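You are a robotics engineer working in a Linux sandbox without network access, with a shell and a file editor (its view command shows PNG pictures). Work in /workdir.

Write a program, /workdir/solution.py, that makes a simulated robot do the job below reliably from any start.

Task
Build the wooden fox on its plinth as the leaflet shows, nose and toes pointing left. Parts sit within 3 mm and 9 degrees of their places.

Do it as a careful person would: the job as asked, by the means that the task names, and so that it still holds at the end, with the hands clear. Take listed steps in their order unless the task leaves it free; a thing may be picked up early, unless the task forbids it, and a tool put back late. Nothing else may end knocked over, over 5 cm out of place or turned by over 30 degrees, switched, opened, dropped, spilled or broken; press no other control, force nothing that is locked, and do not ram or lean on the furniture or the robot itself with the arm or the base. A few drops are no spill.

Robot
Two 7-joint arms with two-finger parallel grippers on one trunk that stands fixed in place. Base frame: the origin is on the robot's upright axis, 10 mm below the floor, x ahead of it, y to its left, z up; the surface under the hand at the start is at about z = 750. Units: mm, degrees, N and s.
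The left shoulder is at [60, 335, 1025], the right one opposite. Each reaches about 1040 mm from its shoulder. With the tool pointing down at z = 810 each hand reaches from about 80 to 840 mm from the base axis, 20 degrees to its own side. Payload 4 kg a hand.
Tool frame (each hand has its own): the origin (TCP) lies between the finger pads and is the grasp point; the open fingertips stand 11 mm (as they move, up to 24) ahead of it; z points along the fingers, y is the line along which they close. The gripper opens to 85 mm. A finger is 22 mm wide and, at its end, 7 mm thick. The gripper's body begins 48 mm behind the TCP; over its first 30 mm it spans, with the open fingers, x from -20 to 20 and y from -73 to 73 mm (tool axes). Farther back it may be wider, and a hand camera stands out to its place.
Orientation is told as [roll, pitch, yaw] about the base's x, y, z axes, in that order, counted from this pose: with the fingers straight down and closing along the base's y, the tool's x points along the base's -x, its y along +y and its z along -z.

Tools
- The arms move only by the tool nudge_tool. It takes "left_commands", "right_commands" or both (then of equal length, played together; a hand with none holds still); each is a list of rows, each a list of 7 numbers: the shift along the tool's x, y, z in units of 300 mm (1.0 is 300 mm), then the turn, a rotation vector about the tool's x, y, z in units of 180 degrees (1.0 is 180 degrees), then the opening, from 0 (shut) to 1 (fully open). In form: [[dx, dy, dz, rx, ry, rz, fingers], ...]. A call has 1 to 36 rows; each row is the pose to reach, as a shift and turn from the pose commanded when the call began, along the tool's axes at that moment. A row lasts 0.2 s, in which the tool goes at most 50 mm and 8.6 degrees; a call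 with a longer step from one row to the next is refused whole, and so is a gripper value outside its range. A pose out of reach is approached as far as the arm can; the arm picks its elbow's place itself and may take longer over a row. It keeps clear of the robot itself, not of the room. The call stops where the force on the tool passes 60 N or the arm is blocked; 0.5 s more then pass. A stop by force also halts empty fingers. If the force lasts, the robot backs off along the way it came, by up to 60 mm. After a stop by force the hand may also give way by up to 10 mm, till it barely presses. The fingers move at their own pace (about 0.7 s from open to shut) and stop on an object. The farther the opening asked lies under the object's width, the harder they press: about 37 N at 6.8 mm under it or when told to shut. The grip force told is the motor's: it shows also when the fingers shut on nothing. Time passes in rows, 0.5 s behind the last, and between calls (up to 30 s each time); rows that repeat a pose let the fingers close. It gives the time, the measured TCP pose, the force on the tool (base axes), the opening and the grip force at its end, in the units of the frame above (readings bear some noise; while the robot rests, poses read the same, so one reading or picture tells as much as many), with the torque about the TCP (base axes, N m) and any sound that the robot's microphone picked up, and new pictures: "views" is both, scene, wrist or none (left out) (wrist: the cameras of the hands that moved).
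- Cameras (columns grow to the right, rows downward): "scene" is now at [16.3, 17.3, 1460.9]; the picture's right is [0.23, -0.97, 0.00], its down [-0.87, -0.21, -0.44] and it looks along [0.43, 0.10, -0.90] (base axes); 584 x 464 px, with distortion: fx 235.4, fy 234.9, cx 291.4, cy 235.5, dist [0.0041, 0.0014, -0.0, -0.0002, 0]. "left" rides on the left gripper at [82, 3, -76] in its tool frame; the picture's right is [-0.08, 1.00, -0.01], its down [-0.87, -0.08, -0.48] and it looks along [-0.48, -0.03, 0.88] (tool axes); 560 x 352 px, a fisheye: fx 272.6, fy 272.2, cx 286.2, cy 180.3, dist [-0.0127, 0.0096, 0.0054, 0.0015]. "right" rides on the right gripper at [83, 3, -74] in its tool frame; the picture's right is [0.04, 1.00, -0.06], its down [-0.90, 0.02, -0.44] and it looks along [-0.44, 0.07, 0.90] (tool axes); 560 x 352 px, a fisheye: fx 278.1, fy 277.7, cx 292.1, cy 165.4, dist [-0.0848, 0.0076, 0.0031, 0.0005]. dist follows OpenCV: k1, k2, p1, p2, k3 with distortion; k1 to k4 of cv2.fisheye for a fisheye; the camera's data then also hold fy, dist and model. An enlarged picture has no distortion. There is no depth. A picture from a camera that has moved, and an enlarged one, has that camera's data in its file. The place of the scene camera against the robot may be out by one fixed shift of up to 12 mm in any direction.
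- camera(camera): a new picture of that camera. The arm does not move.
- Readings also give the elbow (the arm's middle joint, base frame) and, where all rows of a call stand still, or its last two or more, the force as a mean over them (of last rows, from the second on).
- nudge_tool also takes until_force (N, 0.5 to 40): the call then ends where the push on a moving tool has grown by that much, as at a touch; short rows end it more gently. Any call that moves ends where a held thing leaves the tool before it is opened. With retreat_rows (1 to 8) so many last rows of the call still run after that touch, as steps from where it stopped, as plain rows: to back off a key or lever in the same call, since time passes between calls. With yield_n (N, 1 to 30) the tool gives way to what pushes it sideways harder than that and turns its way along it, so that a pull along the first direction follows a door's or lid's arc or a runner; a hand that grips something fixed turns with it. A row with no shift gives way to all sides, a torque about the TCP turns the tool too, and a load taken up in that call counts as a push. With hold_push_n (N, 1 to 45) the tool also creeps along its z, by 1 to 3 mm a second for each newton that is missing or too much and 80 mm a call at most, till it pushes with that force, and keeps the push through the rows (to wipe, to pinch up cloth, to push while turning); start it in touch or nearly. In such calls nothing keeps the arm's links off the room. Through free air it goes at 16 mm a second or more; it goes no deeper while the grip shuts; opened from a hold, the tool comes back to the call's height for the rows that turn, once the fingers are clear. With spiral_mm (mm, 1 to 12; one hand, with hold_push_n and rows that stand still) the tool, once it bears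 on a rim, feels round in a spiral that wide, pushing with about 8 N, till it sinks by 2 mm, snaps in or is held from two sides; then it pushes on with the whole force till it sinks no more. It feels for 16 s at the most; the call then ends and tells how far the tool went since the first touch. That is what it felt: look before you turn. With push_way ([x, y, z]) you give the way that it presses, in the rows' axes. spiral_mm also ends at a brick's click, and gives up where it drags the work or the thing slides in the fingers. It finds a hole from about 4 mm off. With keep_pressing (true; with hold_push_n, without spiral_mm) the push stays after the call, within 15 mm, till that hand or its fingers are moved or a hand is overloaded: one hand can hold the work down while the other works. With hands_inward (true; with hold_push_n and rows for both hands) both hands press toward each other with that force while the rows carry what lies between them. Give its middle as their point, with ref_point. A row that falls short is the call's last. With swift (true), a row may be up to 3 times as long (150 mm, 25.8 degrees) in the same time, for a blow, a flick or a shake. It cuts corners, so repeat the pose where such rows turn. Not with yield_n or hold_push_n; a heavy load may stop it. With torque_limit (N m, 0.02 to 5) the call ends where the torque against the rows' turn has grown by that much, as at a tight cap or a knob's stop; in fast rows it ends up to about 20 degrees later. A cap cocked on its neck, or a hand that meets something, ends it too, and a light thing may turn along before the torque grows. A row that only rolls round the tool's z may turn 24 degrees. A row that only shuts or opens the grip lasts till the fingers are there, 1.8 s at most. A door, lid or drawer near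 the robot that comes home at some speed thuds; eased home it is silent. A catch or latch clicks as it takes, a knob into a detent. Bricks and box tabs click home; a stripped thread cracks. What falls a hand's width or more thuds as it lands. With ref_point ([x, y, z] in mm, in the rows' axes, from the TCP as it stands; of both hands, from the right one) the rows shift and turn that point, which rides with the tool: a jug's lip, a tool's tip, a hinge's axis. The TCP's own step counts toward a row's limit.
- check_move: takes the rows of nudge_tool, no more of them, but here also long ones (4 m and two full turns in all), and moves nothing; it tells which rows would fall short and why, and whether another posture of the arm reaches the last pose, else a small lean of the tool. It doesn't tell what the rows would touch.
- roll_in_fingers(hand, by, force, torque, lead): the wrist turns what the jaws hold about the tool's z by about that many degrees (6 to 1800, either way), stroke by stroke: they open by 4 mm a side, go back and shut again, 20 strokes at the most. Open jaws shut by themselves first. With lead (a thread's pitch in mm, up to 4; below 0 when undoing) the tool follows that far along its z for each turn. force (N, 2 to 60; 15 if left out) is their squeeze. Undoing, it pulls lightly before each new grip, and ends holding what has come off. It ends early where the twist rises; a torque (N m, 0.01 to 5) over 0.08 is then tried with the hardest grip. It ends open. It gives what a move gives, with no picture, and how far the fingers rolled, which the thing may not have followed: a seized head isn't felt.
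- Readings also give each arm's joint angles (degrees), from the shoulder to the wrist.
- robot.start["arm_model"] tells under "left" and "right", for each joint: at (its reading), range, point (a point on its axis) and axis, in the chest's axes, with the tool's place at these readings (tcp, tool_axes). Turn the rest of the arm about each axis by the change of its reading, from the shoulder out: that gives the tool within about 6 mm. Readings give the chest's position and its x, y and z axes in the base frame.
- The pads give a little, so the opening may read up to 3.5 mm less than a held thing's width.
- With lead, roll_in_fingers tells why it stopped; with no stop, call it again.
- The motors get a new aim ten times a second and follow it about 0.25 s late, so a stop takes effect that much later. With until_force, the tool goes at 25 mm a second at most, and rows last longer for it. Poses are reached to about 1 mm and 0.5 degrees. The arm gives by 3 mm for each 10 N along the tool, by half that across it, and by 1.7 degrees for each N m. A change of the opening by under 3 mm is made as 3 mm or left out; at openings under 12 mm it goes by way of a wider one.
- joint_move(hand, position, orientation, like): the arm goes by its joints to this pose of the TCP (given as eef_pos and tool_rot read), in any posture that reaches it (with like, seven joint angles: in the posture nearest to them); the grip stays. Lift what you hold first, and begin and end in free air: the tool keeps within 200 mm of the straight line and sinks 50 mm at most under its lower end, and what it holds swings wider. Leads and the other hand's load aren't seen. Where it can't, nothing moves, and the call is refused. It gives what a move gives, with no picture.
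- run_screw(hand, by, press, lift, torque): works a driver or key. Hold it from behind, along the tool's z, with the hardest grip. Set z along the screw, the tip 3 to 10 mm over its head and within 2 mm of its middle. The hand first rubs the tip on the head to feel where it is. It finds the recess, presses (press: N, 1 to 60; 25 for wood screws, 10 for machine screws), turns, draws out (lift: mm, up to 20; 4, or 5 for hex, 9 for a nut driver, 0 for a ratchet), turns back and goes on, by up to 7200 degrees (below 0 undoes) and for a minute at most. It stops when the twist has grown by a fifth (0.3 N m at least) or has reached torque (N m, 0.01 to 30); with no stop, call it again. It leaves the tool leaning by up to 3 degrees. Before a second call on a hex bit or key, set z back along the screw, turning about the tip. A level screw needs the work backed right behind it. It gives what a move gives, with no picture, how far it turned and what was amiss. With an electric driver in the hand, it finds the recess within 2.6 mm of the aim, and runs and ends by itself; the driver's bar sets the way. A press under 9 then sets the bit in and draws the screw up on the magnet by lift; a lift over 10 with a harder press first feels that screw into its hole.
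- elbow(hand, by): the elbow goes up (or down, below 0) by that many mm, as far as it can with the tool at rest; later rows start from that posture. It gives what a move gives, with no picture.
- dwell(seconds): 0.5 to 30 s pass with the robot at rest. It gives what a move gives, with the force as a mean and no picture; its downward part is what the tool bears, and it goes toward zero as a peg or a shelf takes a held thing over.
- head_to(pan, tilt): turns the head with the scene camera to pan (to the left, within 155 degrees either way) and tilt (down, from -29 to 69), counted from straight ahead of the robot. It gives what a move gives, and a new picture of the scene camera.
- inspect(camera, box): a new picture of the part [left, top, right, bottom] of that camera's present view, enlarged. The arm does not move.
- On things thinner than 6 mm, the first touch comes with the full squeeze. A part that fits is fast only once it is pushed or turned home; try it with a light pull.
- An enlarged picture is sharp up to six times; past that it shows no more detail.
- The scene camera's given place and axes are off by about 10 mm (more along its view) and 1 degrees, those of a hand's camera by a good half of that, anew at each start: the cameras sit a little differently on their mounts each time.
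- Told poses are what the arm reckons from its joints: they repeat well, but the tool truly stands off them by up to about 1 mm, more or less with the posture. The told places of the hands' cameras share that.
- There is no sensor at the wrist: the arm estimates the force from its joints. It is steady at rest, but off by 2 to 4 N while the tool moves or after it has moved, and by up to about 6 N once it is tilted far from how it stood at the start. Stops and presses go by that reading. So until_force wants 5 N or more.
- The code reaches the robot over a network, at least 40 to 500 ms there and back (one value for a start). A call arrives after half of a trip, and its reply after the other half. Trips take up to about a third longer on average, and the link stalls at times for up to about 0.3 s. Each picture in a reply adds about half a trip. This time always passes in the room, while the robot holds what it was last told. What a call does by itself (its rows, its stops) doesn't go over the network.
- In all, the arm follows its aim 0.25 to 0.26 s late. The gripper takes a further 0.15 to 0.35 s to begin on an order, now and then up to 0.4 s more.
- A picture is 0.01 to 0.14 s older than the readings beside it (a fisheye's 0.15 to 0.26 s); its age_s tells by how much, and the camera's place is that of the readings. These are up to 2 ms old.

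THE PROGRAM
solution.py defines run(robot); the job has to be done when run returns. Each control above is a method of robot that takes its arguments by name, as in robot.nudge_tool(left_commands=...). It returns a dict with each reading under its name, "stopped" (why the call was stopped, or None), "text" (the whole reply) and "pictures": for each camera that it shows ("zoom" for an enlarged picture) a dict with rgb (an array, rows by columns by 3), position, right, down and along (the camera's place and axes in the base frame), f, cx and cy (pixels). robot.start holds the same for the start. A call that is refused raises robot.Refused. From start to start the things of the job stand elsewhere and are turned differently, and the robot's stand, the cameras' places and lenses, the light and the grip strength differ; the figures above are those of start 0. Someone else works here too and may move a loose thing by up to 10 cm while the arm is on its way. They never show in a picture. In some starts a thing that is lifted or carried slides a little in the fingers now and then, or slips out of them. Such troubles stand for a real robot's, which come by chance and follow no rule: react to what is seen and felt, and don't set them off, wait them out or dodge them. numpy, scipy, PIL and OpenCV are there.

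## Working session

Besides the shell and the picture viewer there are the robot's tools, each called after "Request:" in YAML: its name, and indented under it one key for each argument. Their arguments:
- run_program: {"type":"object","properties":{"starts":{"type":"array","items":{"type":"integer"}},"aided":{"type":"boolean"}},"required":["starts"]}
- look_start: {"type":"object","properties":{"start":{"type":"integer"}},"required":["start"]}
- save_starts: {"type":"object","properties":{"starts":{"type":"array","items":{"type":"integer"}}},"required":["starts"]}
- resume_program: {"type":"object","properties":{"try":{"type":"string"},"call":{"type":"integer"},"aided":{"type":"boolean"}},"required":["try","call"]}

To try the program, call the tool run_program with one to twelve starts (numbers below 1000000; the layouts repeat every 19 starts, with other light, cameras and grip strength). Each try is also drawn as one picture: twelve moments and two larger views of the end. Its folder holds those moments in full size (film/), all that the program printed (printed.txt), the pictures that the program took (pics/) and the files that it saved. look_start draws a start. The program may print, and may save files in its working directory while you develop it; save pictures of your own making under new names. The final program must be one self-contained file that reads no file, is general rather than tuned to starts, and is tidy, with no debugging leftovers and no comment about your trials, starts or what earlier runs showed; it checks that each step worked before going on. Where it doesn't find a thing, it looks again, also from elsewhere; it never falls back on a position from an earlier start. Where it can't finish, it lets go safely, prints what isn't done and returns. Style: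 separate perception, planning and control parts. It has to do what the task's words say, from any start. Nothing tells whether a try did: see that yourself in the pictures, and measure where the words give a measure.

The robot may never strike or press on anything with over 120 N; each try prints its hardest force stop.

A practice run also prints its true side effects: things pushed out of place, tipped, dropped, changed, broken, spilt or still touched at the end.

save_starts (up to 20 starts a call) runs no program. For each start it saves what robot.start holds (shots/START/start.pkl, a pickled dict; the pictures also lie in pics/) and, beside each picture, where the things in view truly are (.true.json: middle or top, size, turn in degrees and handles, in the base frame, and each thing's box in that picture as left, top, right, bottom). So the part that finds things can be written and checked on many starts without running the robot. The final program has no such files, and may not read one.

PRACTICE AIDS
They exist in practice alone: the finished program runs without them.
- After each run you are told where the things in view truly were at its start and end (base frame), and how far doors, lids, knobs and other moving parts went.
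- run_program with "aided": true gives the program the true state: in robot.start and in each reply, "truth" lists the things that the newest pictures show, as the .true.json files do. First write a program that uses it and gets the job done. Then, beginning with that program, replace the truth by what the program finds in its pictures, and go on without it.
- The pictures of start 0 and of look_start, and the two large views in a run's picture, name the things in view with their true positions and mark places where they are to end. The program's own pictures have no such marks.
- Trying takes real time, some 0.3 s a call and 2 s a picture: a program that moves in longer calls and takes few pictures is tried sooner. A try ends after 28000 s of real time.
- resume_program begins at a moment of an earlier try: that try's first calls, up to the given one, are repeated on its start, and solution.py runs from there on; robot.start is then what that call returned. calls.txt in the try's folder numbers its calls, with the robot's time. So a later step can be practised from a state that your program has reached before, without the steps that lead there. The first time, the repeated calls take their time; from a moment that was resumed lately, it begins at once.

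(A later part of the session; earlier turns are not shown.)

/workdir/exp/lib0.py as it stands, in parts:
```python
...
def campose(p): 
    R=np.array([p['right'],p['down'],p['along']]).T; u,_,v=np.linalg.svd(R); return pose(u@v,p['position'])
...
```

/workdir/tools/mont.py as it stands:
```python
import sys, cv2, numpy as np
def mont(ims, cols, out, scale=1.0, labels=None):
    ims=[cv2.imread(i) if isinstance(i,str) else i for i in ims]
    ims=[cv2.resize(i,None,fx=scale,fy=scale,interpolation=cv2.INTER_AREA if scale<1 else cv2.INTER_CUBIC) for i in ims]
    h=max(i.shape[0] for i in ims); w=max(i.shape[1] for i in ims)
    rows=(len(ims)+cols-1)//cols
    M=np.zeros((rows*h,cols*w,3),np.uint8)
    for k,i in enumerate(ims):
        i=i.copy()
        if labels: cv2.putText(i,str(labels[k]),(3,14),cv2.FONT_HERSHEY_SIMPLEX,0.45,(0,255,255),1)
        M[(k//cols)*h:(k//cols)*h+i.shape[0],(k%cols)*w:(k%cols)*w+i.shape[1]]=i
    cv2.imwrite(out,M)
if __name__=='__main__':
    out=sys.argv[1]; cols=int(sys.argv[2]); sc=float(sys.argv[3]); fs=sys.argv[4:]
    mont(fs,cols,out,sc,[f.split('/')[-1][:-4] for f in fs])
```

```bash
cd /workdir; python3 - <<'E'
import pickle,numpy as np,cv2,sys,json
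sys.path[:0]=['tools','exp']
from mont import mont
from lib0 import campose
ims=[]
for i in range(19):
    s=pickle.load(open(f'shots/{i}/start.pkl','rb')); p=s['pictures']['scene']; C=np.linalg.inv(campose(p))
    z=np.median([t['foot_top_z'][0] for t in json.load(open(f'shots/{i}/pics/000_scene.true.json'))['things']])
    X,Y=np.mgrid[1100:50:-3.5,800:-800:-3.5]; P=np.stack([X,Y,X*0+z],-1)@C[:3,:3].T+C[:3,3]
    uv=(P[...,:2]/P[...,2:]*p['f']+[p['cx'],p['cy']]).astype(np.float32)
    im=cv2.remap(p['rgb'][...,::-1].copy(),uv,None,cv2.INTER_CUBIC)
    for sy in(335,-335):
        for r in (680,): cv2.circle(im,(int((800-sy)/3.5),int((1100-60)/3.5)),int(r/3.5),(0,255,0),1)
    ims.append(im)
mont(ims,4,'tmp/a.png',1,list(range(19)))
E
```

```text
(no output)
```

View /workdir/tmp/a.png

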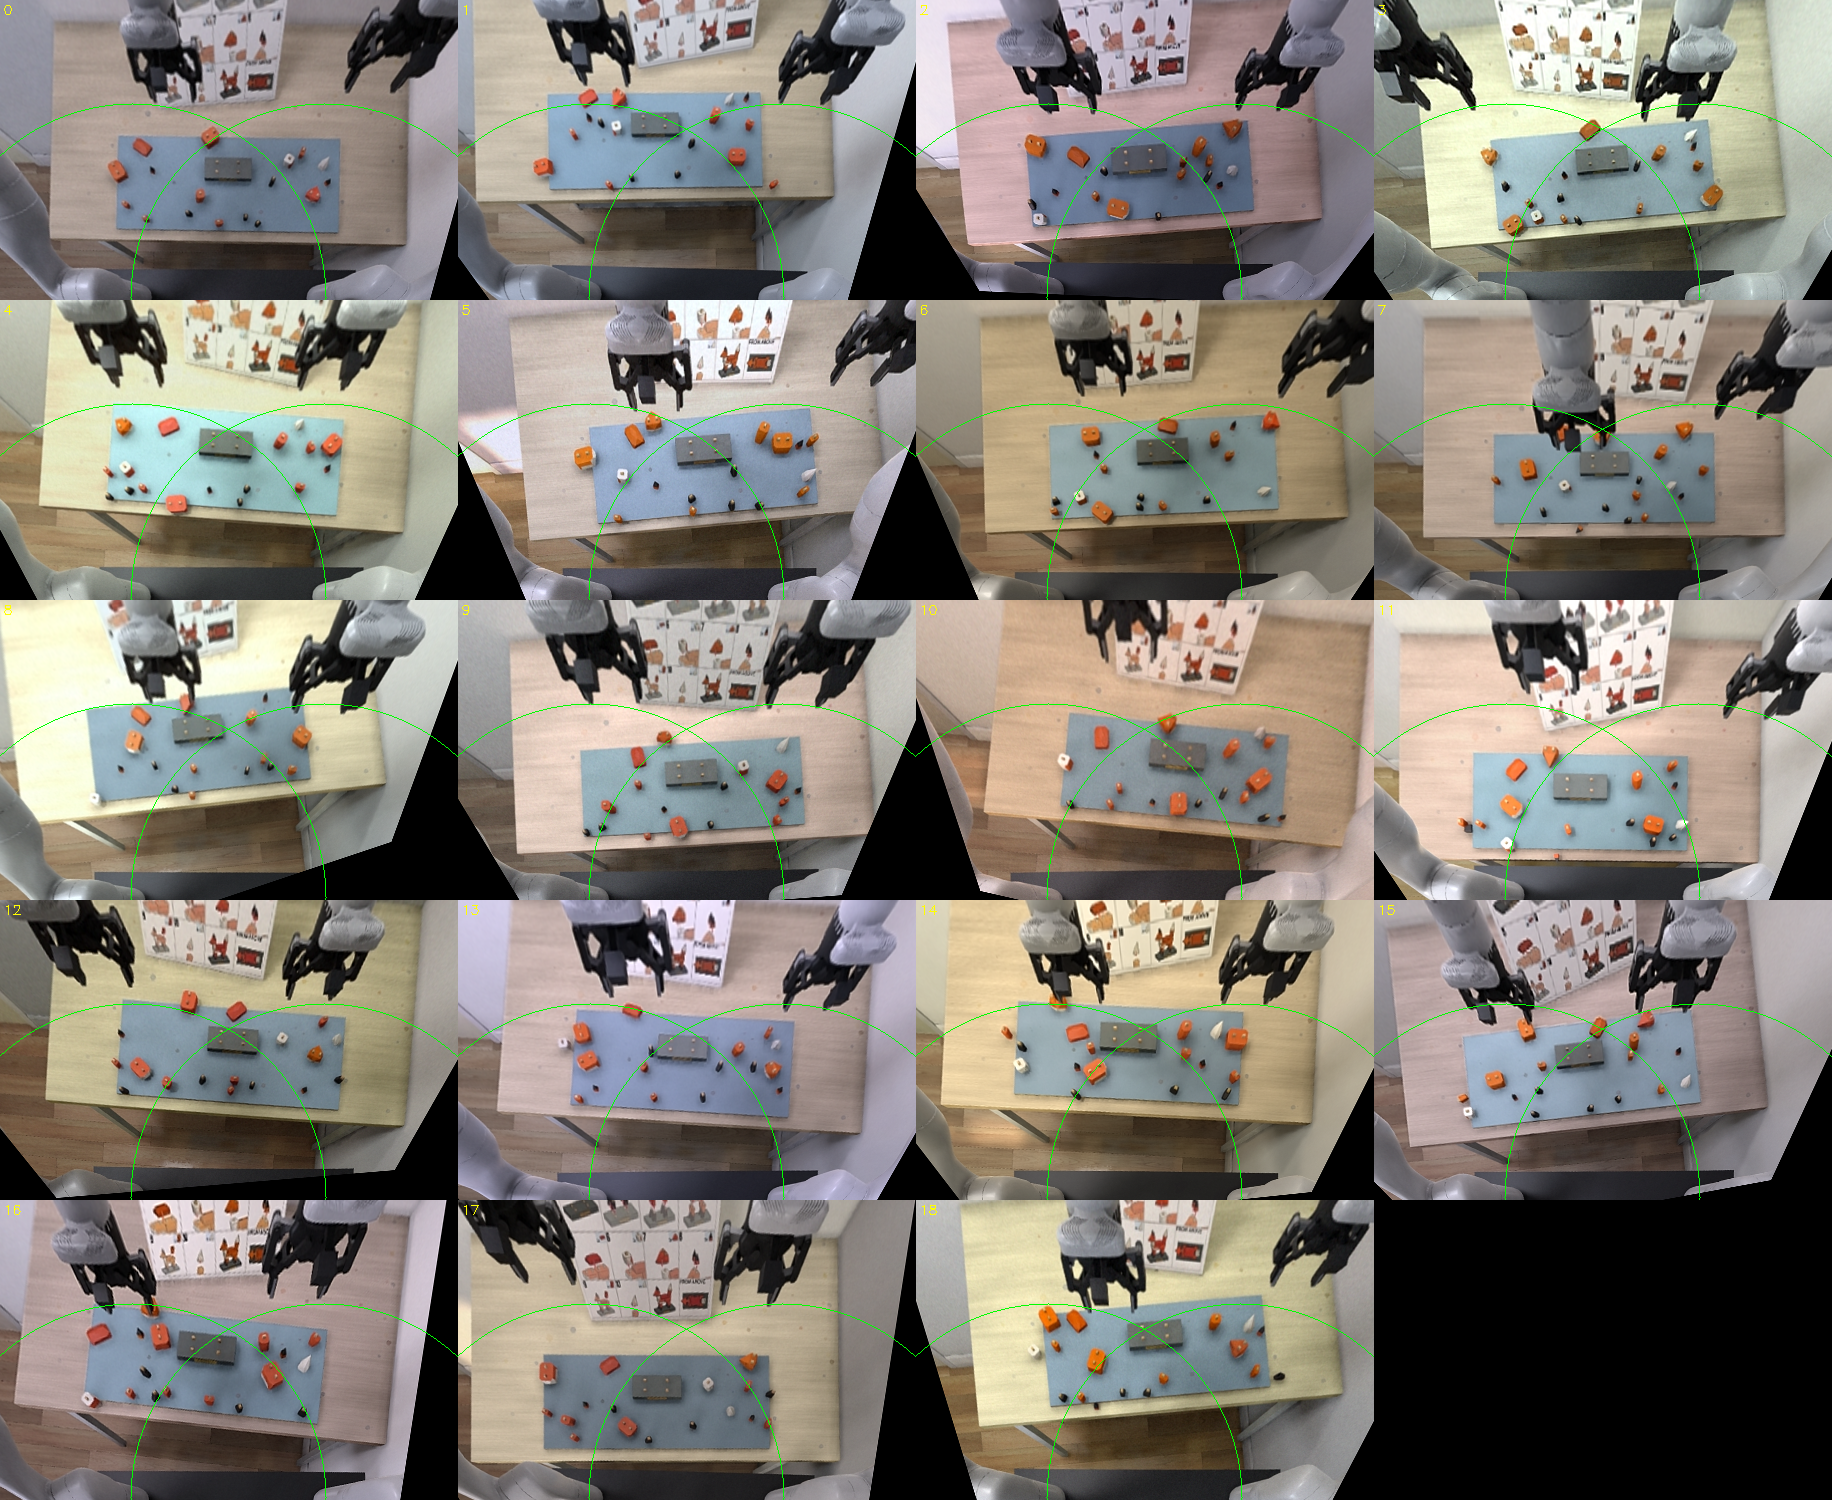

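```bash
cd /workdir; python3 - <<'E'
import pickle,numpy as np,os,sys
for i in sorted(map(int,os.listdir('shots'))):
    s=pickle.load(open(f'shots/{i}/start.pkl','rb')); f=lambda v:' '.join(str(round(x)) for x in v)
    print(i,'|',f(s['left_eef_pos']),'|',f(s['left_joint angles']),'|',f(s['right_eef_pos']),'|',f(s['right_joint angles']),'|',round(s['pictures']['scene']['f']),len(s['pictures']))
print({k:v for k,v in s['pictures']['scene'].items() if k!='rgb'})
sys.path.insert(0,'tools'); from mont import mont
L=pickle.load(open('tmp/model25b.pkl','rb'))['log']
mont([L[14]['pic']['rgb'][::-1,::-1,::-1].copy()]+['runs/005_start6/pics/%s.png'%n for n in('028_left','029_right','030_scene')],2,'tmp/a.png',1.2)
E
```

```text
0 | 525 140 1005 | 0 34 -40 76 21 78 141 | 467 -278 1079 | -38 30 -75 83 28 88 145 | 235 3
1 | 514 174 1037 | -1 28 -33 76 15 80 149 | 479 -257 1048 | -32 31 -69 85 29 84 143 | 302 3
2 | 434 152 1052 | -2 18 -37 87 11 78 144 | 475 -264 1018 | -36 38 -79 90 38 83 135 | 280 3
3 | 442 316 1083 | 48 13 59 90 -12 83 -168 | 442 -129 1053 | 2 21 -38 84 13 80 140 | 252 3
4 | 505 202 1028 | -12 28 -46 81 20 79 146 | 508 -192 1018 | -17 34 -58 81 29 81 138 | 287 3
5 | 453 78 1046 | 21 23 -18 78 7 80 141 | 527 -360 1031 | 35 32 66 82 -30 84 -149 | 329 3
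6 | 535 98 1010 | 10 35 -29 69 16 80 142 | 448 -309 1089 | -47 28 -80 85 28 89 148 | 285 3
7 | 375 35 1051 | 35 18 -12 85 4 78 134 | 446 -311 1042 | -49 37 -89 93 38 87 138 | 231 3
8 | 526 139 1004 | 1 33 -36 76 19 77 142 | 430 -164 1088 | -6 17 -40 83 11 84 145 | 248 3
9 | 438 141 1090 | 3 18 -34 80 10 85 144 | 414 -200 1097 | -13 13 -42 86 8 84 151 | 320 3
10 | 543 23 1060 | 18 42 -38 49 24 95 134 | 479 -559 1047 | -4 26 41 77 -17 82 -136 | 263 3
11 | 445 114 1081 | 15 19 -21 78 7 84 145 | 449 -307 1031 | -40 22 -60 94 20 76 156 | 292 3
12 | 489 240 1074 | -29 33 -71 79 31 90 140 | 512 -182 1029 | -11 32 -50 78 24 81 142 | 291 3
13 | 449 98 1097 | 15 21 -24 73 8 88 142 | 505 -279 1001 | -35 41 -76 87 40 83 138 | 239 3
14 | 520 156 1000 | -1 31 -36 79 18 76 144 | 500 -212 1021 | -22 34 -62 83 30 81 139 | 283 3
15 | 493 228 988 | -19 30 -50 90 24 72 145 | 445 -117 1067 | 8 21 -31 80 10 82 142 | 268 3
16 | 486 244 993 | -28 33 -63 91 30 75 140 | 447 -107 1068 | 12 21 -27 79 10 82 142 | 250 3
17 | 467 278 1068 | -36 26 -67 85 24 84 149 | 446 -111 1062 | 7 22 -34 80 12 82 139 | 283 3
18 | 453 78 1024 | 13 26 -30 81 13 77 136 | 536 -326 1003 | -38 46 -78 81 45 88 142 | 313 3
19 | 438 140 1087 | 1 19 -36 80 11 84 143 | 452 -303 1033 | -46 39 -88 93 39 87 136 | 283 3
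20 | 490 237 1045 | -28 34 -70 83 31 85 139 | 510 -187 1016 | -12 32 -50 80 24 79 142 | 273 3
26 | 532 111 1022 | 7 34 -32 69 18 82 142 | 494 -363 1042 | 38 26 65 87 -24 82 -152 | 231 3
30 | 443 124 1057 | 3 21 -37 83 13 80 140 | 476 -263 1000 | -36 39 -78 92 38 81 134 | 280 3
38 | 452 78 1042 | 19 24 -20 79 8 79 140 | 480 -256 1052 | -32 30 -68 84 28 84 143 | 272 3
49 | 533 105 1027 | 10 33 -28 68 15 82 144 | 516 -357 1005 | 37 33 67 88 -30 79 -148 | 296 3
1000 | 489 240 1017 | -29 35 -69 87 33 81 138 | 494 -227 1025 | -18 27 -49 85 21 77 148 | 237 3
100007 | 544 9 1083 | 30 40 -9 42 6 98 144 | 469 -417 1095 | 32 22 67 82 -20 88 -147 | 323 3
{'position': array([  28.2,  -17.8, 1471.6]), 'right': array([-0.2064, -0.9785,  0.    ]), 'down': array([-0.8122,  0.1713, -0.5577]), 'along': array([ 0.5457, -0.1151, -0.83  ]), 'f': 322.8, 'cx': 294.2, 'cy': 222.6, 'fy': 323.0, 'dist': array([-0.009 , -0.0136,  0.    , -0.0001,  0.    ]), 'model': 'radial', 'age_s': 0.14}
```

View /workdir/tmp/a.png

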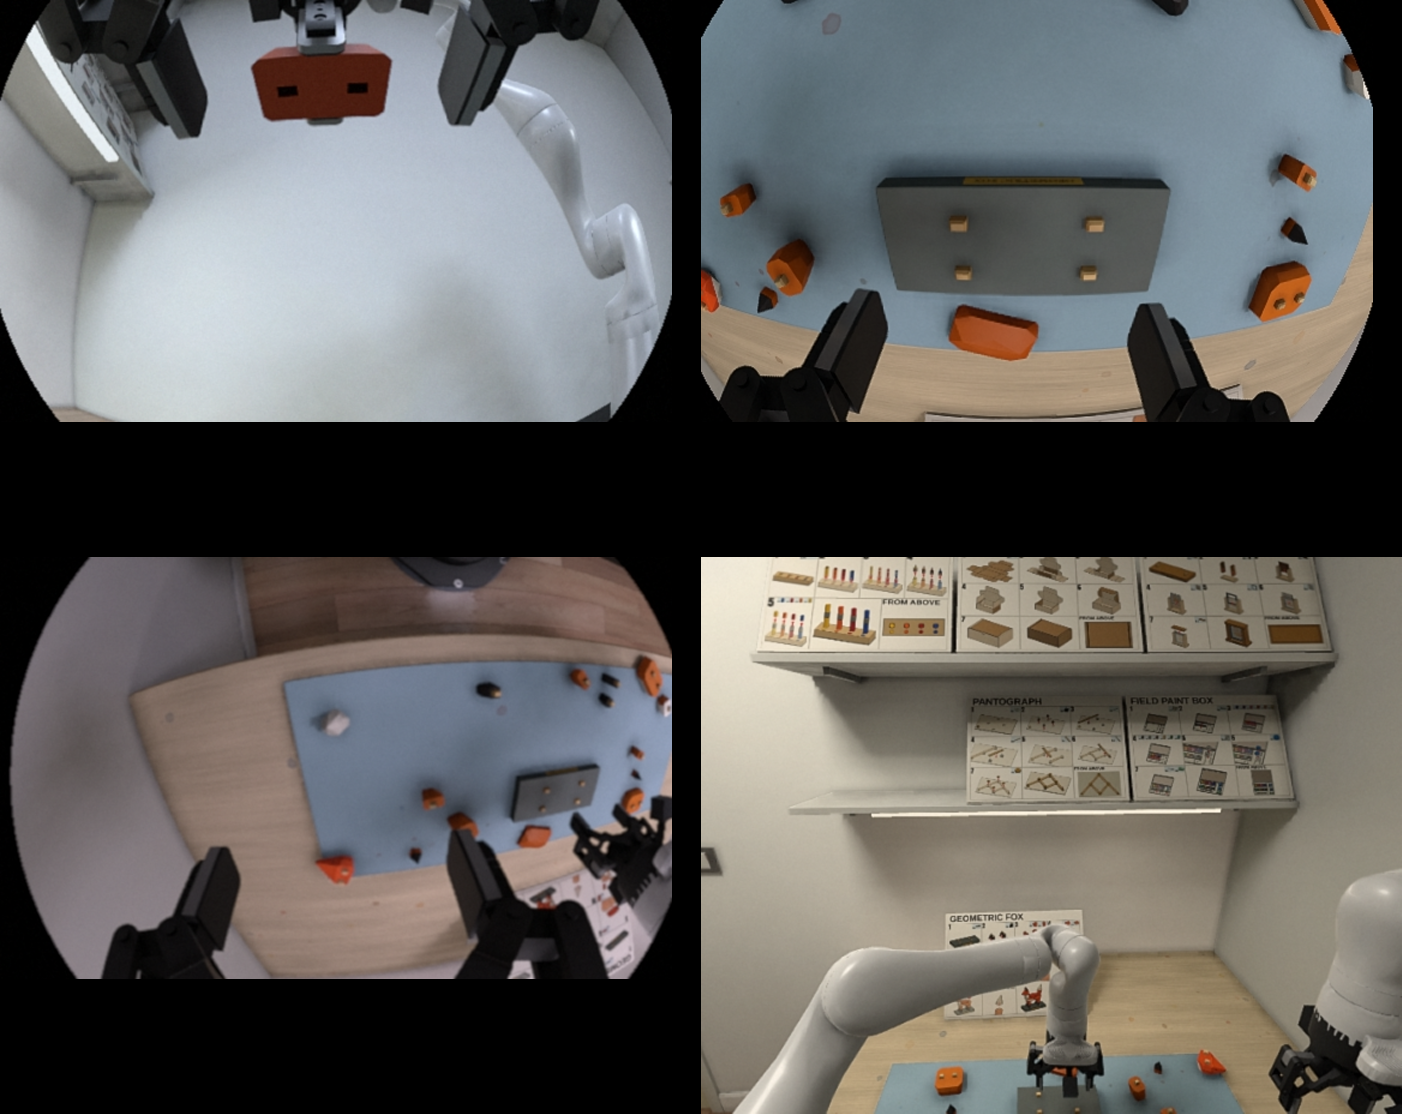

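```bash
cd /workdir; cat > src/00_head.py <<'E'
"""Builds the wooden fox on its plinth.

The file has five parts: geometry (the kit and the hand as solids), perception (pictures
to poses), planning (grasps, free places and paths), control (calls to the robot) and the
job, which takes the leaflet's steps in order and checks each one.

Lengths are in mm, angles in degrees and poses are 4 x 4 matrices in the base frame.
"""
from dataclasses import dataclass, field

import cv2
import numpy as np
from numpy.linalg import inv, norm
from scipy.optimize import least_squares
from scipy.spatial import ConvexHull
from scipy.spatial.transform import Rotation

E
cat > src/10_poses.py <<'E'

# ======================================================================================
# Geometry
# ======================================================================================

X, Y, Z = np.eye(3)
FINGERS_DOWN = np.diag([-1.0, 1.0, -1.0])


def pose(rotation=np.eye(3), position=(0, 0, 0)):
    matrix = np.eye(4)
    matrix[:3, :3] = rotation
    matrix[:3, 3] = position
    return matrix


def shift(offset):
    return pose(position=offset)


def unit(vectors):
    return vectors / np.maximum(norm(vectors, axis=-1, keepdims=True), 1e-12)


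def turn(axis, degrees):
    return Rotation.from_rotvec(unit(axis) * degrees, degrees=True).as_matrix()


def angle_between(a, b):
    return np.degrees(np.arctan2(norm(np.cross(a, b)), a @ b))


def turn_between(a, b):
    """The smallest rotation that takes direction a to direction b."""
    axis = np.cross(a, b)
    return turn(axis if norm(axis) > 1e-9 else Y, angle_between(a, b))


def apply(matrix, points):
    return np.asarray(points) @ matrix[:3, :3].T + matrix[:3, 3]


def twist(six):
    """The pose given by a shift and a rotation vector."""
    return pose(Rotation.from_rotvec(six[3:], degrees=True).as_matrix(), six[:3])


def untwist(matrix):
    return np.r_[matrix[:3, 3], Rotation.from_matrix(matrix[:3, :3]).as_rotvec(degrees=True)]


def gap(a, b):
    """Distance and angle between two poses."""
    six = untwist(inv(a) @ b)
    return norm(six[:3]), norm(six[3:])


def blend(a, b, share):
    return a @ twist(untwist(inv(a) @ b) * share)


def levelled(matrix):
    return pose(turn_between(matrix[:3, 2], Z) @ matrix[:3, :3], matrix[:3, 3])

E
cat > src/30_kinematics.py <<'E'

# ======================================================================================
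# Planning
# ======================================================================================

class Kinematics:
    """An arm as shoulder, elbow and wrist, with the elbow held as high as it goes."""

    def __init__(self, start, side):
        model = start["arm_model"][side]
        chest = pose(np.array(start["chest axes"]).T, start["chest position"])
        self.shoulder, elbow, wrist = apply(chest, model["point"])[1::2]
        self.upper = norm(elbow - self.shoulder)
        self.fore = norm(wrist - elbow)
        self.hand = norm(apply(chest, model["tcp"]) - wrist)
        self.span = self.upper + self.fore - 4
        hinge = np.array(model["tool_axes"]) @ model["axis"][5]
        self.roll_zero = model["at"][6] + np.degrees(np.arctan2(hinge[1], hinge[0]))

    def wrist(self, tool):
        return tool[:3, 3] - self.hand * tool[:3, 2]

    def stretch(self, tool):
        return norm(self.wrist(tool) - self.shoulder)

    def elbow(self, tool):
        line = unit(self.wrist(tool) - self.shoulder)
        length = np.clip(self.stretch(tool), 150, self.span)
        along = (self.upper ** 2 - self.fore ** 2 + length ** 2) / (2 * length)
        rise = np.sqrt(self.upper ** 2 - along ** 2)
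        return self.shoulder + along * line + rise * unit(Z - line[2] * line)

    def wrist_angles(self, tool):
        """The last three joints: twist of the forearm, bend of the wrist, roll of the hand."""
        elbow = self.elbow(tool)
        forearm = unit(self.wrist(tool) - elbow)
        hinge = np.cross(forearm, tool[:3, 2])
        roll = self.roll_zero - np.degrees(np.arctan2(hinge @ tool[:3, 1], hinge @ tool[:3, 0]))
        return (angle_between(hinge, np.cross(elbow - self.shoulder, forearm)),
                angle_between(forearm, tool[:3, 2]), (roll + 180) % 360 - 180)

    def reaches(self, tool):
        twisted, bend, roll = self.wrist_angles(tool)
        return (270 < self.stretch(tool) < self.span and twisted < 140 and 25 < bend < 114
                and abs(roll) < 168)

    def eased(self, tool):
        """The pose with the hand leaned about its TCP just enough to come within reach."""
        axis = np.cross(tool[:3, 3] - self.shoulder, Z)
        for lean in range(0, 41, 2):
            leaned = pose(turn(axis, lean) @ tool[:3, :3], tool[:3, 3])
            if self.stretch(leaned) < self.span and self.wrist_angles(leaned)[1] < 114:
                break
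        return leaned

    def rolled(self, tool, roll):
        """The pose turned about its z so that the last joint reads the given angle."""
        return tool @ pose(turn(Z, roll - self.wrist_angles(tool)[2]))

    def sweep(self, start, goal, start_roll):
        """Poses along the line from start to goal that turn the way the last joint allows."""
        first, last = self.wrist_angles(start)[2], self.wrist_angles(goal)[2]
        first += 360 * round((start_roll - first) / 360)
        end = pose(turn_between(start[:3, 2], goal[:3, 2]) @ start[:3, :3], goal[:3, 3])
        distance, lean = gap(start, end)
        count = int(max(distance / 42, lean / 6, abs(last - first) / 15)) + 1
        return [self.rolled(self.eased(blend(start, end, s)), first + s * (last - first))
                for s in np.arange(1, count + 1) / count]

E
cat > src/40_control.py <<'E'

# ======================================================================================
# Control
# ======================================================================================

class Rig:
    """The link to the robot; it keeps the newest readings."""

    def __init__(self, robot):
        self.robot = robot
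        self.readings = robot.start

    def call(self, control, **arguments):
        reply = getattr(self.robot, control)(**arguments)
        if "left_eef_pos" in reply:
            self.readings = reply
        return reply


class Arm:
    def __init__(self, rig, side):
        self.rig, self.side = rig, side
        self.kinematics = Kinematics(rig.robot.start, side)
        self.opening = min(self.width, 85)

    def reading(self, name):
        return self.rig.readings[f"{self.side}_{name}"]

    @property
    def tool(self):
        rotation = Rotation.from_euler("xyz", self.reading("tool_rot"), degrees=True)
        return pose(rotation.as_matrix() @ FINGERS_DOWN, self.reading("eef_pos"))

    @property
    def width(self):
        return self.reading("width")

    @property
    def roll(self):
        return self.reading("joint angles")[6]

    def follow(self, path, step=48, swing=20, rest=0, **options):
        """Goes through the poses in straight lines. Returns why it was stopped, or None."""
        path = list(path)
        while path:
            start = self.tool
            poses = [start]
            while path and len(poses) <= 36 - rest:
                distance, angle = gap(poses[-1], path[0])
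                count = int(max(distance / step, angle / swing)) + 1
                poses.append(path.pop(0) if count == 1 else blend(poses[-1], path[0], 1 / count))
            rows = [[*(untwist(inv(start) @ p) / [300, 300, 300, 180, 180, 180]).tolist(), self.opening / 85]
                    for p in poses[1:] + poses[-1:] * rest]
            if swing > 8.5:
                options["swift"] = True
            reply = self.rig.call("nudge_tool", **{f"{self.side}_commands": rows}, **options)
            if reply["stopped"] or gap(self.tool, poses[-1])[0] > 25:
                return reply["stopped"] or "fell short"
        return None

E
cat > exp/e5.py <<'E'
import pickle,time
def campose(p):
    R=np.array([p['right'],p['down'],p['along']]).T; u,_,v=np.linalg.svd(R); return pose(u@v,p['position'])
def fish(p,Xc):
    Xc=np.atleast_2d(Xc); r=np.hypot(Xc[:,0],Xc[:,1]); th=np.arctan2(r,Xc[:,2]); k=p['dist']
    d=th*(1+k[0]*th**2+k[1]*th**4+k[2]*th**6+k[3]*th**8)/np.maximum(r,1e-9)
    return np.c_[p['f']*d*Xc[:,0]+p['cx'],p['fy']*d*Xc[:,1]+p['cy']]
def run(robot):
    np.set_printoptions(precision=2,suppress=True,linewidth=200)
    out=open('out.txt','w')
    rig=Rig(robot); arms=[Arm(rig,s) for s in('left','right')]; log=[]
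    def go(a,T,tag=''):
        t=rig.readings['time']; w=time.time()
        st=a.follow(a.kinematics.sweep(a.tool,T,a.roll))
        print(tag,a.side,round(rig.readings['time']-t,1),round(time.time()-w,1),untwist(inv(a.kinematics.eased(T))@a.tool),np.round(a.reading('joint angles')),np.round(a.kinematics.wrist_angles(a.tool)),round(a.kinematics.elbow(a.tool)[2]-a.reading('elbow')[2]),a.reading('ft_force'),st,file=out)
    for a in arms:
        a.lens=robot.start['pictures'][a.side]; a.X=inv(a.tool)@campose(a.lens); k=a.kinematics
        a.park=lambda a=a,k=k:k.rolled(pose(FINGERS_DOWN,k.shoulder+[320,0,45]),np.clip(a.roll,-110,110))
        go(a,a.park(),'park'); t=rig.readings['time']; rig.call('elbow',hand=a.side,by=200); print('elbow',rig.readings['time']-t,file=out); go(a,a.park(),'park')
    r=rig.call('head_to',pan=0,tilt=55); p=r['pictures']['scene']; log.append(dict(tag='wide',pic=p,truth=r.get('truth')))
    C=inv(campose(p))
    for x in (420,650):
        for y in (450,150,-150,-450):
            c=apply(C,[x,y-50,742]); uv=c[:2]/c[2]*p['f']+[p['cx'],p['cy']]; h=p['f']*210/c[2]
            r=rig.call('inspect',camera='scene',box=[int(v) for v in(uv[0]-h,uv[1]-h*.79,uv[0]+h,uv[1]+h*.79)]); log.append(dict(tag='tile',pic=r['pictures']['zoom']))
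    P=np.array([565,-62,760.])
    for a in arms:
        k=a.kinematics
        views=[(150,0,0,230,20),(90,0,0,200,20),(90,20,0,220,15),(90,0,20,220,15),(30,0,0,170,20),(0,20,0,220,15),(0,0,-20,220,15),(-30,0,0,280,15),(-90,0,0,200,20),(-90,20,0,220,15),(-150,0,0,170,5),(-150,25,0,200,20)]
        for roll,l1,l2,d,off in views[::1 if a.roll>0 else -1]:
            rad=unit((P-k.shoulder)*[1,1,0]); T=pose(turn(np.cross(rad,Z),l1)@turn(rad,l2)@FINGERS_DOWN,P+[0,0,120])
            for it in range(4):
                T=k.rolled(T,roll); los=np.array([-np.sin(np.radians(off)),0,np.cos(np.radians(off))])
                T[:3,3]=P-T[:3,:3]@(a.X[:3,3]+los*d)
            go(a,T,'view'); a.follow([a.tool],swing=8)
            uv=fish(a.lens,apply(inv(a.tool@a.X),P+np.array([(x,y,0) for x in(-50,50) for y in(-100,100)])))
            box=np.r_[np.maximum(uv.min(0),0),np.minimum(uv.max(0),[560,352])]
            r=rig.call('inspect',camera=a.side,box=[int(v) for v in box]); log.append(dict(tag='plinth',hand=a.side,tool=a.tool,X=a.X,box=box,pic=r['pictures']['zoom']))
        T=k.rolled(pose(FINGERS_DOWN,P+[0,0,80]),-90); go(a,T,'hover')
        for d in ([0,0,0],[0,0,0],[0,50,0],[0,50,0],[0,50,-10],[0,50,-20],[0,0,0],[0,0,-10],[.5,0,-10],[1,0,-10],[0,0,-10],[0,.5,-10],[0,0,-10]):
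            G=shift(d)@T; t=rig.readings['time']; a.follow([G],swing=8,step=25); e1=untwist(inv(G)@a.tool); t=rig.readings['time']-t
            a.follow([a.tool],swing=8); print('small',d,round(t,1),e1,untwist(inv(G)@a.tool),a.reading('ft_force'),file=out)
        go(a,a.park(),'park')
    pickle.dump(log,open('log.pkl','wb')); out.close()
E
cat src/00_head.py src/10_poses.py src/30_kinematics.py src/40_control.py exp/e5.py > solution.py; python3 -c "import solution"
```

```text
(no output)
```

Request:
run_program:
  starts: [6]
  aided: true

```text
start 6: the program ran to its end; ended at 128 s after 143 calls; force stops 0; side effects: none; picture: runs/011_start6/film.png
truly, at the start (base frame, mm): black paw middle [409.0, 319.0, 758.0], turned -69.0 degrees; black paw middle [426.0, 19.0, 758.0], turned -121.0 degrees; black paw middle [390.0, 21.0, 758.0], turned 78.0 degrees; black paw middle [416.0, -215.0, 758.0], turned 98.0 degrees; foreleg block middle [522.0, 147.0, 760.0], turned 75.0 degrees; foreleg block middle [371.0, 318.0, 760.0], turned -75.0 degrees; thigh block middle [568.0, -287.0, 760.0], turned -80.0 degrees; thigh block middle [391.0, -59.0, 760.0], turned 45.0 degrees; chest block middle [373.0, 154.0, 758.0], turned -128.0 degrees; haunch block middle [641.0, 196.0, 758.0], turned 97.0 degrees; back block middle [685.0, -76.0, 751.0], turned -105.0 degrees; neck block middle [422.0, 229.0, 758.0], turned -157.0 degrees; fox head middle [689.0, -438.0, 760.0], turned 71.0 degrees; fox ear middle [577.0, 177.0, 758.0], turned -22.0 degrees; fox ear middle [680.0, -305.0, 758.0], turned 163.0 degrees; tail block middle [620.0, -237.0, 766.0], turned 113.0 degrees
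truly, at the end (base frame, mm): black paw middle [409.0, 319.0, 758.0], turned -69.0 degrees; black paw middle [426.0, 19.0, 758.0], turned -121.0 degrees; black paw middle [390.0, 21.0, 758.0], turned 78.0 degrees; black paw middle [416.0, -215.0, 758.0], turned 98.0 degrees; foreleg block middle [522.0, 147.0, 760.0], turned 75.0 degrees; foreleg block middle [371.0, 318.0, 760.0], turned -75.0 degrees; thigh block middle [568.0, -287.0, 760.0], turned -80.0 degrees; thigh block middle [391.0, -59.0, 760.0], turned 45.0 degrees; chest block middle [373.0, 154.0, 758.0], turned -128.0 degrees; haunch block middle [641.0, 196.0, 758.0], turned 97.0 degrees; back block middle [685.0, -76.0, 751.0], turned -105.0 degrees; neck block middle [422.0, 229.0, 758.0], turned -157.0 degrees; fox head middle [689.0, -438.0, 760.0], turned 71.0 degrees; fox ear middle [577.0, 177.0, 758.0], turned -22.0 degrees; fox ear middle [680.0, -305.0, 758.0], turned 163.0 degrees; tail block middle [620.0, -237.0, 766.0], turned 113.0 degrees
```

```bash
cd /workdir; cat runs/011_start6/out.txt | sed 's/  */ /g;s/\. / /g' | head -48; python3 - <<'E'
import pickle,sys; sys.path.insert(0,'tools'); from mont import mont
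L=pickle.load(open('runs/011_start6/log.pkl','rb'))
mont([l['pic']['rgb'][...,::-1] for l in L],7,'tmp/a.png',0.45,list(range(len(L))))
print([(l['pic']['rgb'].shape[:2],round(l['pic']['f']),round(l['pic']['cx']),round(l['pic']['cy'])) for l in L[9:15]],L[9]['box'])
E
```

```text
park left 2.1 0.7 [ 0.13 0.62 -0.2 0 0.2 -0.1 ] [-15 2 -14 100 0 78 111.] [ 0 78 110.] 1 [0.3, 0.3, -0.6] None
elbow 1.0
park left 0.8 0.3 [ 0.24 0.05 -0.1 0 -0.1 0.3 ] [-14 2 -14 100 1 78 111.] [ 0 78 110.] 1 [0.8, 0.4, 0.3] None
park right 1.0 0.4 [ 0.3 -0.28 0.6 0.1 -0.3 -0.05] [-70 24 -96 100 24 83 158.] [ 0 77 110.] 34 [1.9, 2.2, 1.0] None
elbow 1.5
park right 1.0 0.5 [-0.04 0.08 0.4 0.1 -0 -0.05] [-71 14 -84 99 14 80 171.] [ 0 78 110.] 11 [1.3, 2.1, 0.4] None
view left 5.5 1.3 [-1.23 0.94 -1.78 0.1 0.2 -0.16] [ 28 57 -30 47 25 81 139.] [ 0 79 150.] 14 [1.3, 1.7, -0.8] None
view left 1.7 0.5 [-0.76 -0.21 -0.17 0.3 -0.1 -0.18] [ 42 54 16 53 -13 74 97.] [ 0 74 90.] 1 [0.8, -0.3, 1.0] None
view left 1.6 0.5 [ 0.07 0.79 -0.47 -0.04 0.11 -0.05] [ 43 35 13 93 -16 34 102.] [ 2 33 90.] 0 [0.0, 0.8, -0.9] None
view left 2.0 0.7 [-0.03 -0.79 -0.72 0.13 -0.04 0.06] [56 58 22 45 1 81 99.] [20 84 90.] 1 [1.1, 1.1, 1.4] None
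view left 2.0 0.6 [-0.02 -0.19 -0.16 -0.1 0.2 -0.26] [ 48 54 28 63 -24 69 45.] [ 0 66 30.] 11 [0.2, -0.5, 0.6] None
view left 1.6 0.5 [-0.81 0.53 0.03 0.39 0 -0.02] [ 59 35 33 100 -36 34 31.] [ 1 29 -1.] 12 [2.1, 0.4, -0.1] None
view left 1.8 0.6 [-0.62 -0.77 0.59 -0.05 -0.19 -0.45] [ 36 54 29 57 -42 84 12.] [20 78 -0.] 11 [0.4, -0.3, 0.5] None
view left 1.6 0.5 [ 0.36 -0.09 -0.85 0.1 0.4 0.19] [ 53 51 42 50 -31 87 -14.] [ 0 83 -30.] 18 [-1.1, 0.5, -1.4] None
view left 1.8 0.6 [-0.41 -0.81 -0.27 0.1 -0.2 -0.21] [ 58 59 50 56 -42 81 -68.] [ 0 73 -90.] 37 [0.2, 2.1, -1.0] None
view left 1.7 0.5 [-0.75 -0.02 0.01 0.05 -0.01 -0.24] [ 72 42 51 96 -50 44 -48.] [ 2 32 -90.] 37 [2.3, 1.3, 1.0] None
view left 2.6 0.9 [ 0.32 0.18 0.05 -0.2 -0 0.04] [ 54 70 58 33 -53 91 -135.] [ 0 84 -150.] 32 [0.8, 1.6, 1.5] None
view left 2.0 0.7 [-0.5 0.36 -0.12 -0.07 -0.22 -0.03] [ 75 48 60 100 -70 44 -92.] [ 2 21 -150.] 61 [1.1, -0.3, -0.2] None
hover left 2.0 0.7 [ 0.74 -0.84 0.9 -0 0.1 0.06] [ 57 62 51 58 -44 78 -66.] [ 0 69 -90.] 42 [0.4, -0.3, 0.0] None
small [0, 0, 0] 0.8 [-0.4 -0.19 -0.4 -0.1 0.1 -0.04] [-0.4 -0.19 -0.2 -0.1 0.1 -0.04] [0.7, -0.6, -0.7]
small [0, 0, 0] 0.8 [ 0.16 1.02 -0.5 0.3 -0.2 -0.04] [ 0.34 0.75 -0.4 0.3 -0.2 -0.04] [0.8, -0.6, 0.5]
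small [0, 50, 0] 1.4 [-0.79 -0.52 -0.2 -0.2 0.1 0.06] [-0.28 -0.67 -0.1 -0.2 0 -0.04] [0.7, 0.5, 0.3]
small [0, 50, 0] 0.9 [-0.16 0.76 0 -0.2 0 -0.04] [-0.3 0.75 0 -0.2 0 -0.04] [0.6, 0.5, 0.3]
small [0, 50, -10] 0.8 [ 0.5 -0.65 0.4 -0.2 0 -0.04] [ 0.29 -0.61 0 -0.2 0 -0.04] [0.8, -0.1, 0.1]
small [0, 50, -20] 0.9 [ 0.39 -0.31 0 0.6 0.1 -0.04] [ 0.11 -0.34 -0.3 0.5 0.1 -0.04] [0.7, -0.8, 0.7]
small [0, 0, 0] 1.2 [-1.24 0.21 0.1 0.2 -0.2 0.46] [-1 0.02 0.3 0.1 -0.3 0.46] [0.2, 1.3, 1.0]
small [0, 0, -10] 0.8 [ 0.35 0.61 0.1 -0.2 0 -0.04] [ 0.57 0.57 -0.1 -0.3 0 -0.04] [0.6, 2.3, 0.2]
small [0.5, 0, -10] 0.8 [ 0.11 0.3 0 0 0.4 -0.14] [ 0.19 0.24 0 0 0.4 -0.04] [-0.8, 1.6, 0.3]
small [1, 0, -10] 0.8 [-0.06 -0.08 -0.1 0.1 -0.3 -0.04] [-0.06 -0.08 -0.1 0.1 -0.3 -0.04] [-0.3, 0.8, -1.2]
small [0, 0, -10] 0.9 [-0.21 -0.6 -0.2 -0.3 0 -0.04] [-0.23 -0.45 -0.1 -0.3 0 -0.04] [1.0, 2.2, -1.0]
small [0, 0.5, -10] 0.8 [ 0.34 0.11 0.9 0.5 0.1 -0.14] [ 0.12 0.16 0.3 0.4 0.1 -0.04] [0.3, 0.9, -0.5]
small [0, 0, -10] 0.8 [ 0.31 -0.25 0 -0.3 0 -0.04] [ 0.31 -0.25 0 -0.3 0 -0.04] [0.7, 0.9, -0.1]
park left 3.5 1.1 [-0.59 0.66 -1.4 0.3 0.1 0.1 ] [ 80 3 86 101 -3 79 -60.] [ 0 78 -66.] 1 [1.9, 0.1, -0.9] None
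view right 3.2 1.2 [-0.13 -0.27 -1.61 -0.3 -0.1 0.39] [ 5 51 -49 71 38 74 121.] [ 0 67 150.] 42 [-1.0, -0.9, 0.4] None
view right 2.0 0.6 [-0.29 -0.73 0.7 -0.2 0.2 -0.34] [ 2 60 -62 69 51 79 176.] [ 0 65 90.] 77 [1.4, 1.4, 1.2] None
view right 1.6 0.5 [ 0.26 -0.11 -0.94 0.04 0.04 0.04] [ -9 46 -64 101 64 50 156.] [ 1 29 90.] 70 [1.4, 1.2, 1.6] None
view right 1.8 0.6 [-0.09 0.76 -0.88 -0.4 -0.24 -0.09] [-11 66 -68 61 38 79 173.] [21 75 90.] 90 [-1.3, 1.5, 0.5] None
view right 2.2 0.7 [ 45.29 -14.17 -30.49 -7.37 -12.4 57.85] [ -5 90 -119 66 90 109 176.] [15 69 71.] 274 [0.8, 0.0, 0.6] fell short
view right 1.1 0.4 [ 70.87 -30.39 34.24 -25.38 -9.32 91.52] [ -4 91 -122 66 93 111 175.] [15 69 71.] 284 [0.5, 0.5, -0.3] fell short
view right 1.0 0.3 [ 72.81 42.28 37.91 -2.95 -39.44 107.07] [ -4 91 -122 66 93 111 175.] [15 69 71.] 284 [0.3, 0.5, -0.3] fell short
view right 1.0 0.3 [ 32.43 15.79 79.92 -0.42 -16.51 116.02] [ -4 91 -122 66 93 111 175.] [15 69 71.] 284 [0.3, 0.5, -0.2] fell short
view right 1.1 0.3 [ 11.58 32.38 -2.6 10.01 -18.67 174.73] [ -4 91 -122 66 93 111 175.] [15 69 71.] 284 [0.2, 0.6, -0.2] fell short
view right 1.0 0.3 [ 58.56 48.51 34.13 -17.35 -32.81 173.11] [ -4 91 -122 66 93 111 175.] [15 69 71.] 284 [0.4, 0.4, -0.3] fell short
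view right 1.0 0.4 [ 39.89 21.66 -21.18 -14.19 9.87 -129.29] [ -4 91 -122 66 93 111 175.] [15 69 71.] 284 [0.4, 0.5, -0.2] fell short
view right 1.1 0.6 [ -8.64 67.37 14.64 2.88 34.61 -121.49] [ -4 91 -122 66 93 111 175.] [15 69 71.] 284 [0.4, 0.5, -0.3] fell short
hover right 1.0 0.3 [ 2 30.19 -34.8 10.06 -18.67 174.95] [ -4 91 -122 66 93 111 175.] [15 69 71.] 284 [0.3, 0.5, -0.2] fell short
small [0, 0, 0] 0.9 [ 2 30.19 -34.8 10.06 -18.67 174.95] [ 2 30.19 -34.8 10.06 -18.67 174.95] [0.3, 0.4, -0.3]
small [0, 0, 0] 0.8 [ 2 30.19 -34.8 10.06 -18.67 174.95] [ 2 30.19 -34.8 10.06 -18.67 174.95] [0.4, 0.5, -0.4]
[((560, 560), 577, 297, 364), ((560, 560), 489, 315, 389), ((560, 560), 567, 273, 422), ((560, 560), 471, 314, 443), ((560, 560), 463, 250, 366), ((560, 560), 470, 286, 396)] [139.30298677  71.83063126 384.58041018 198.83736222]
```

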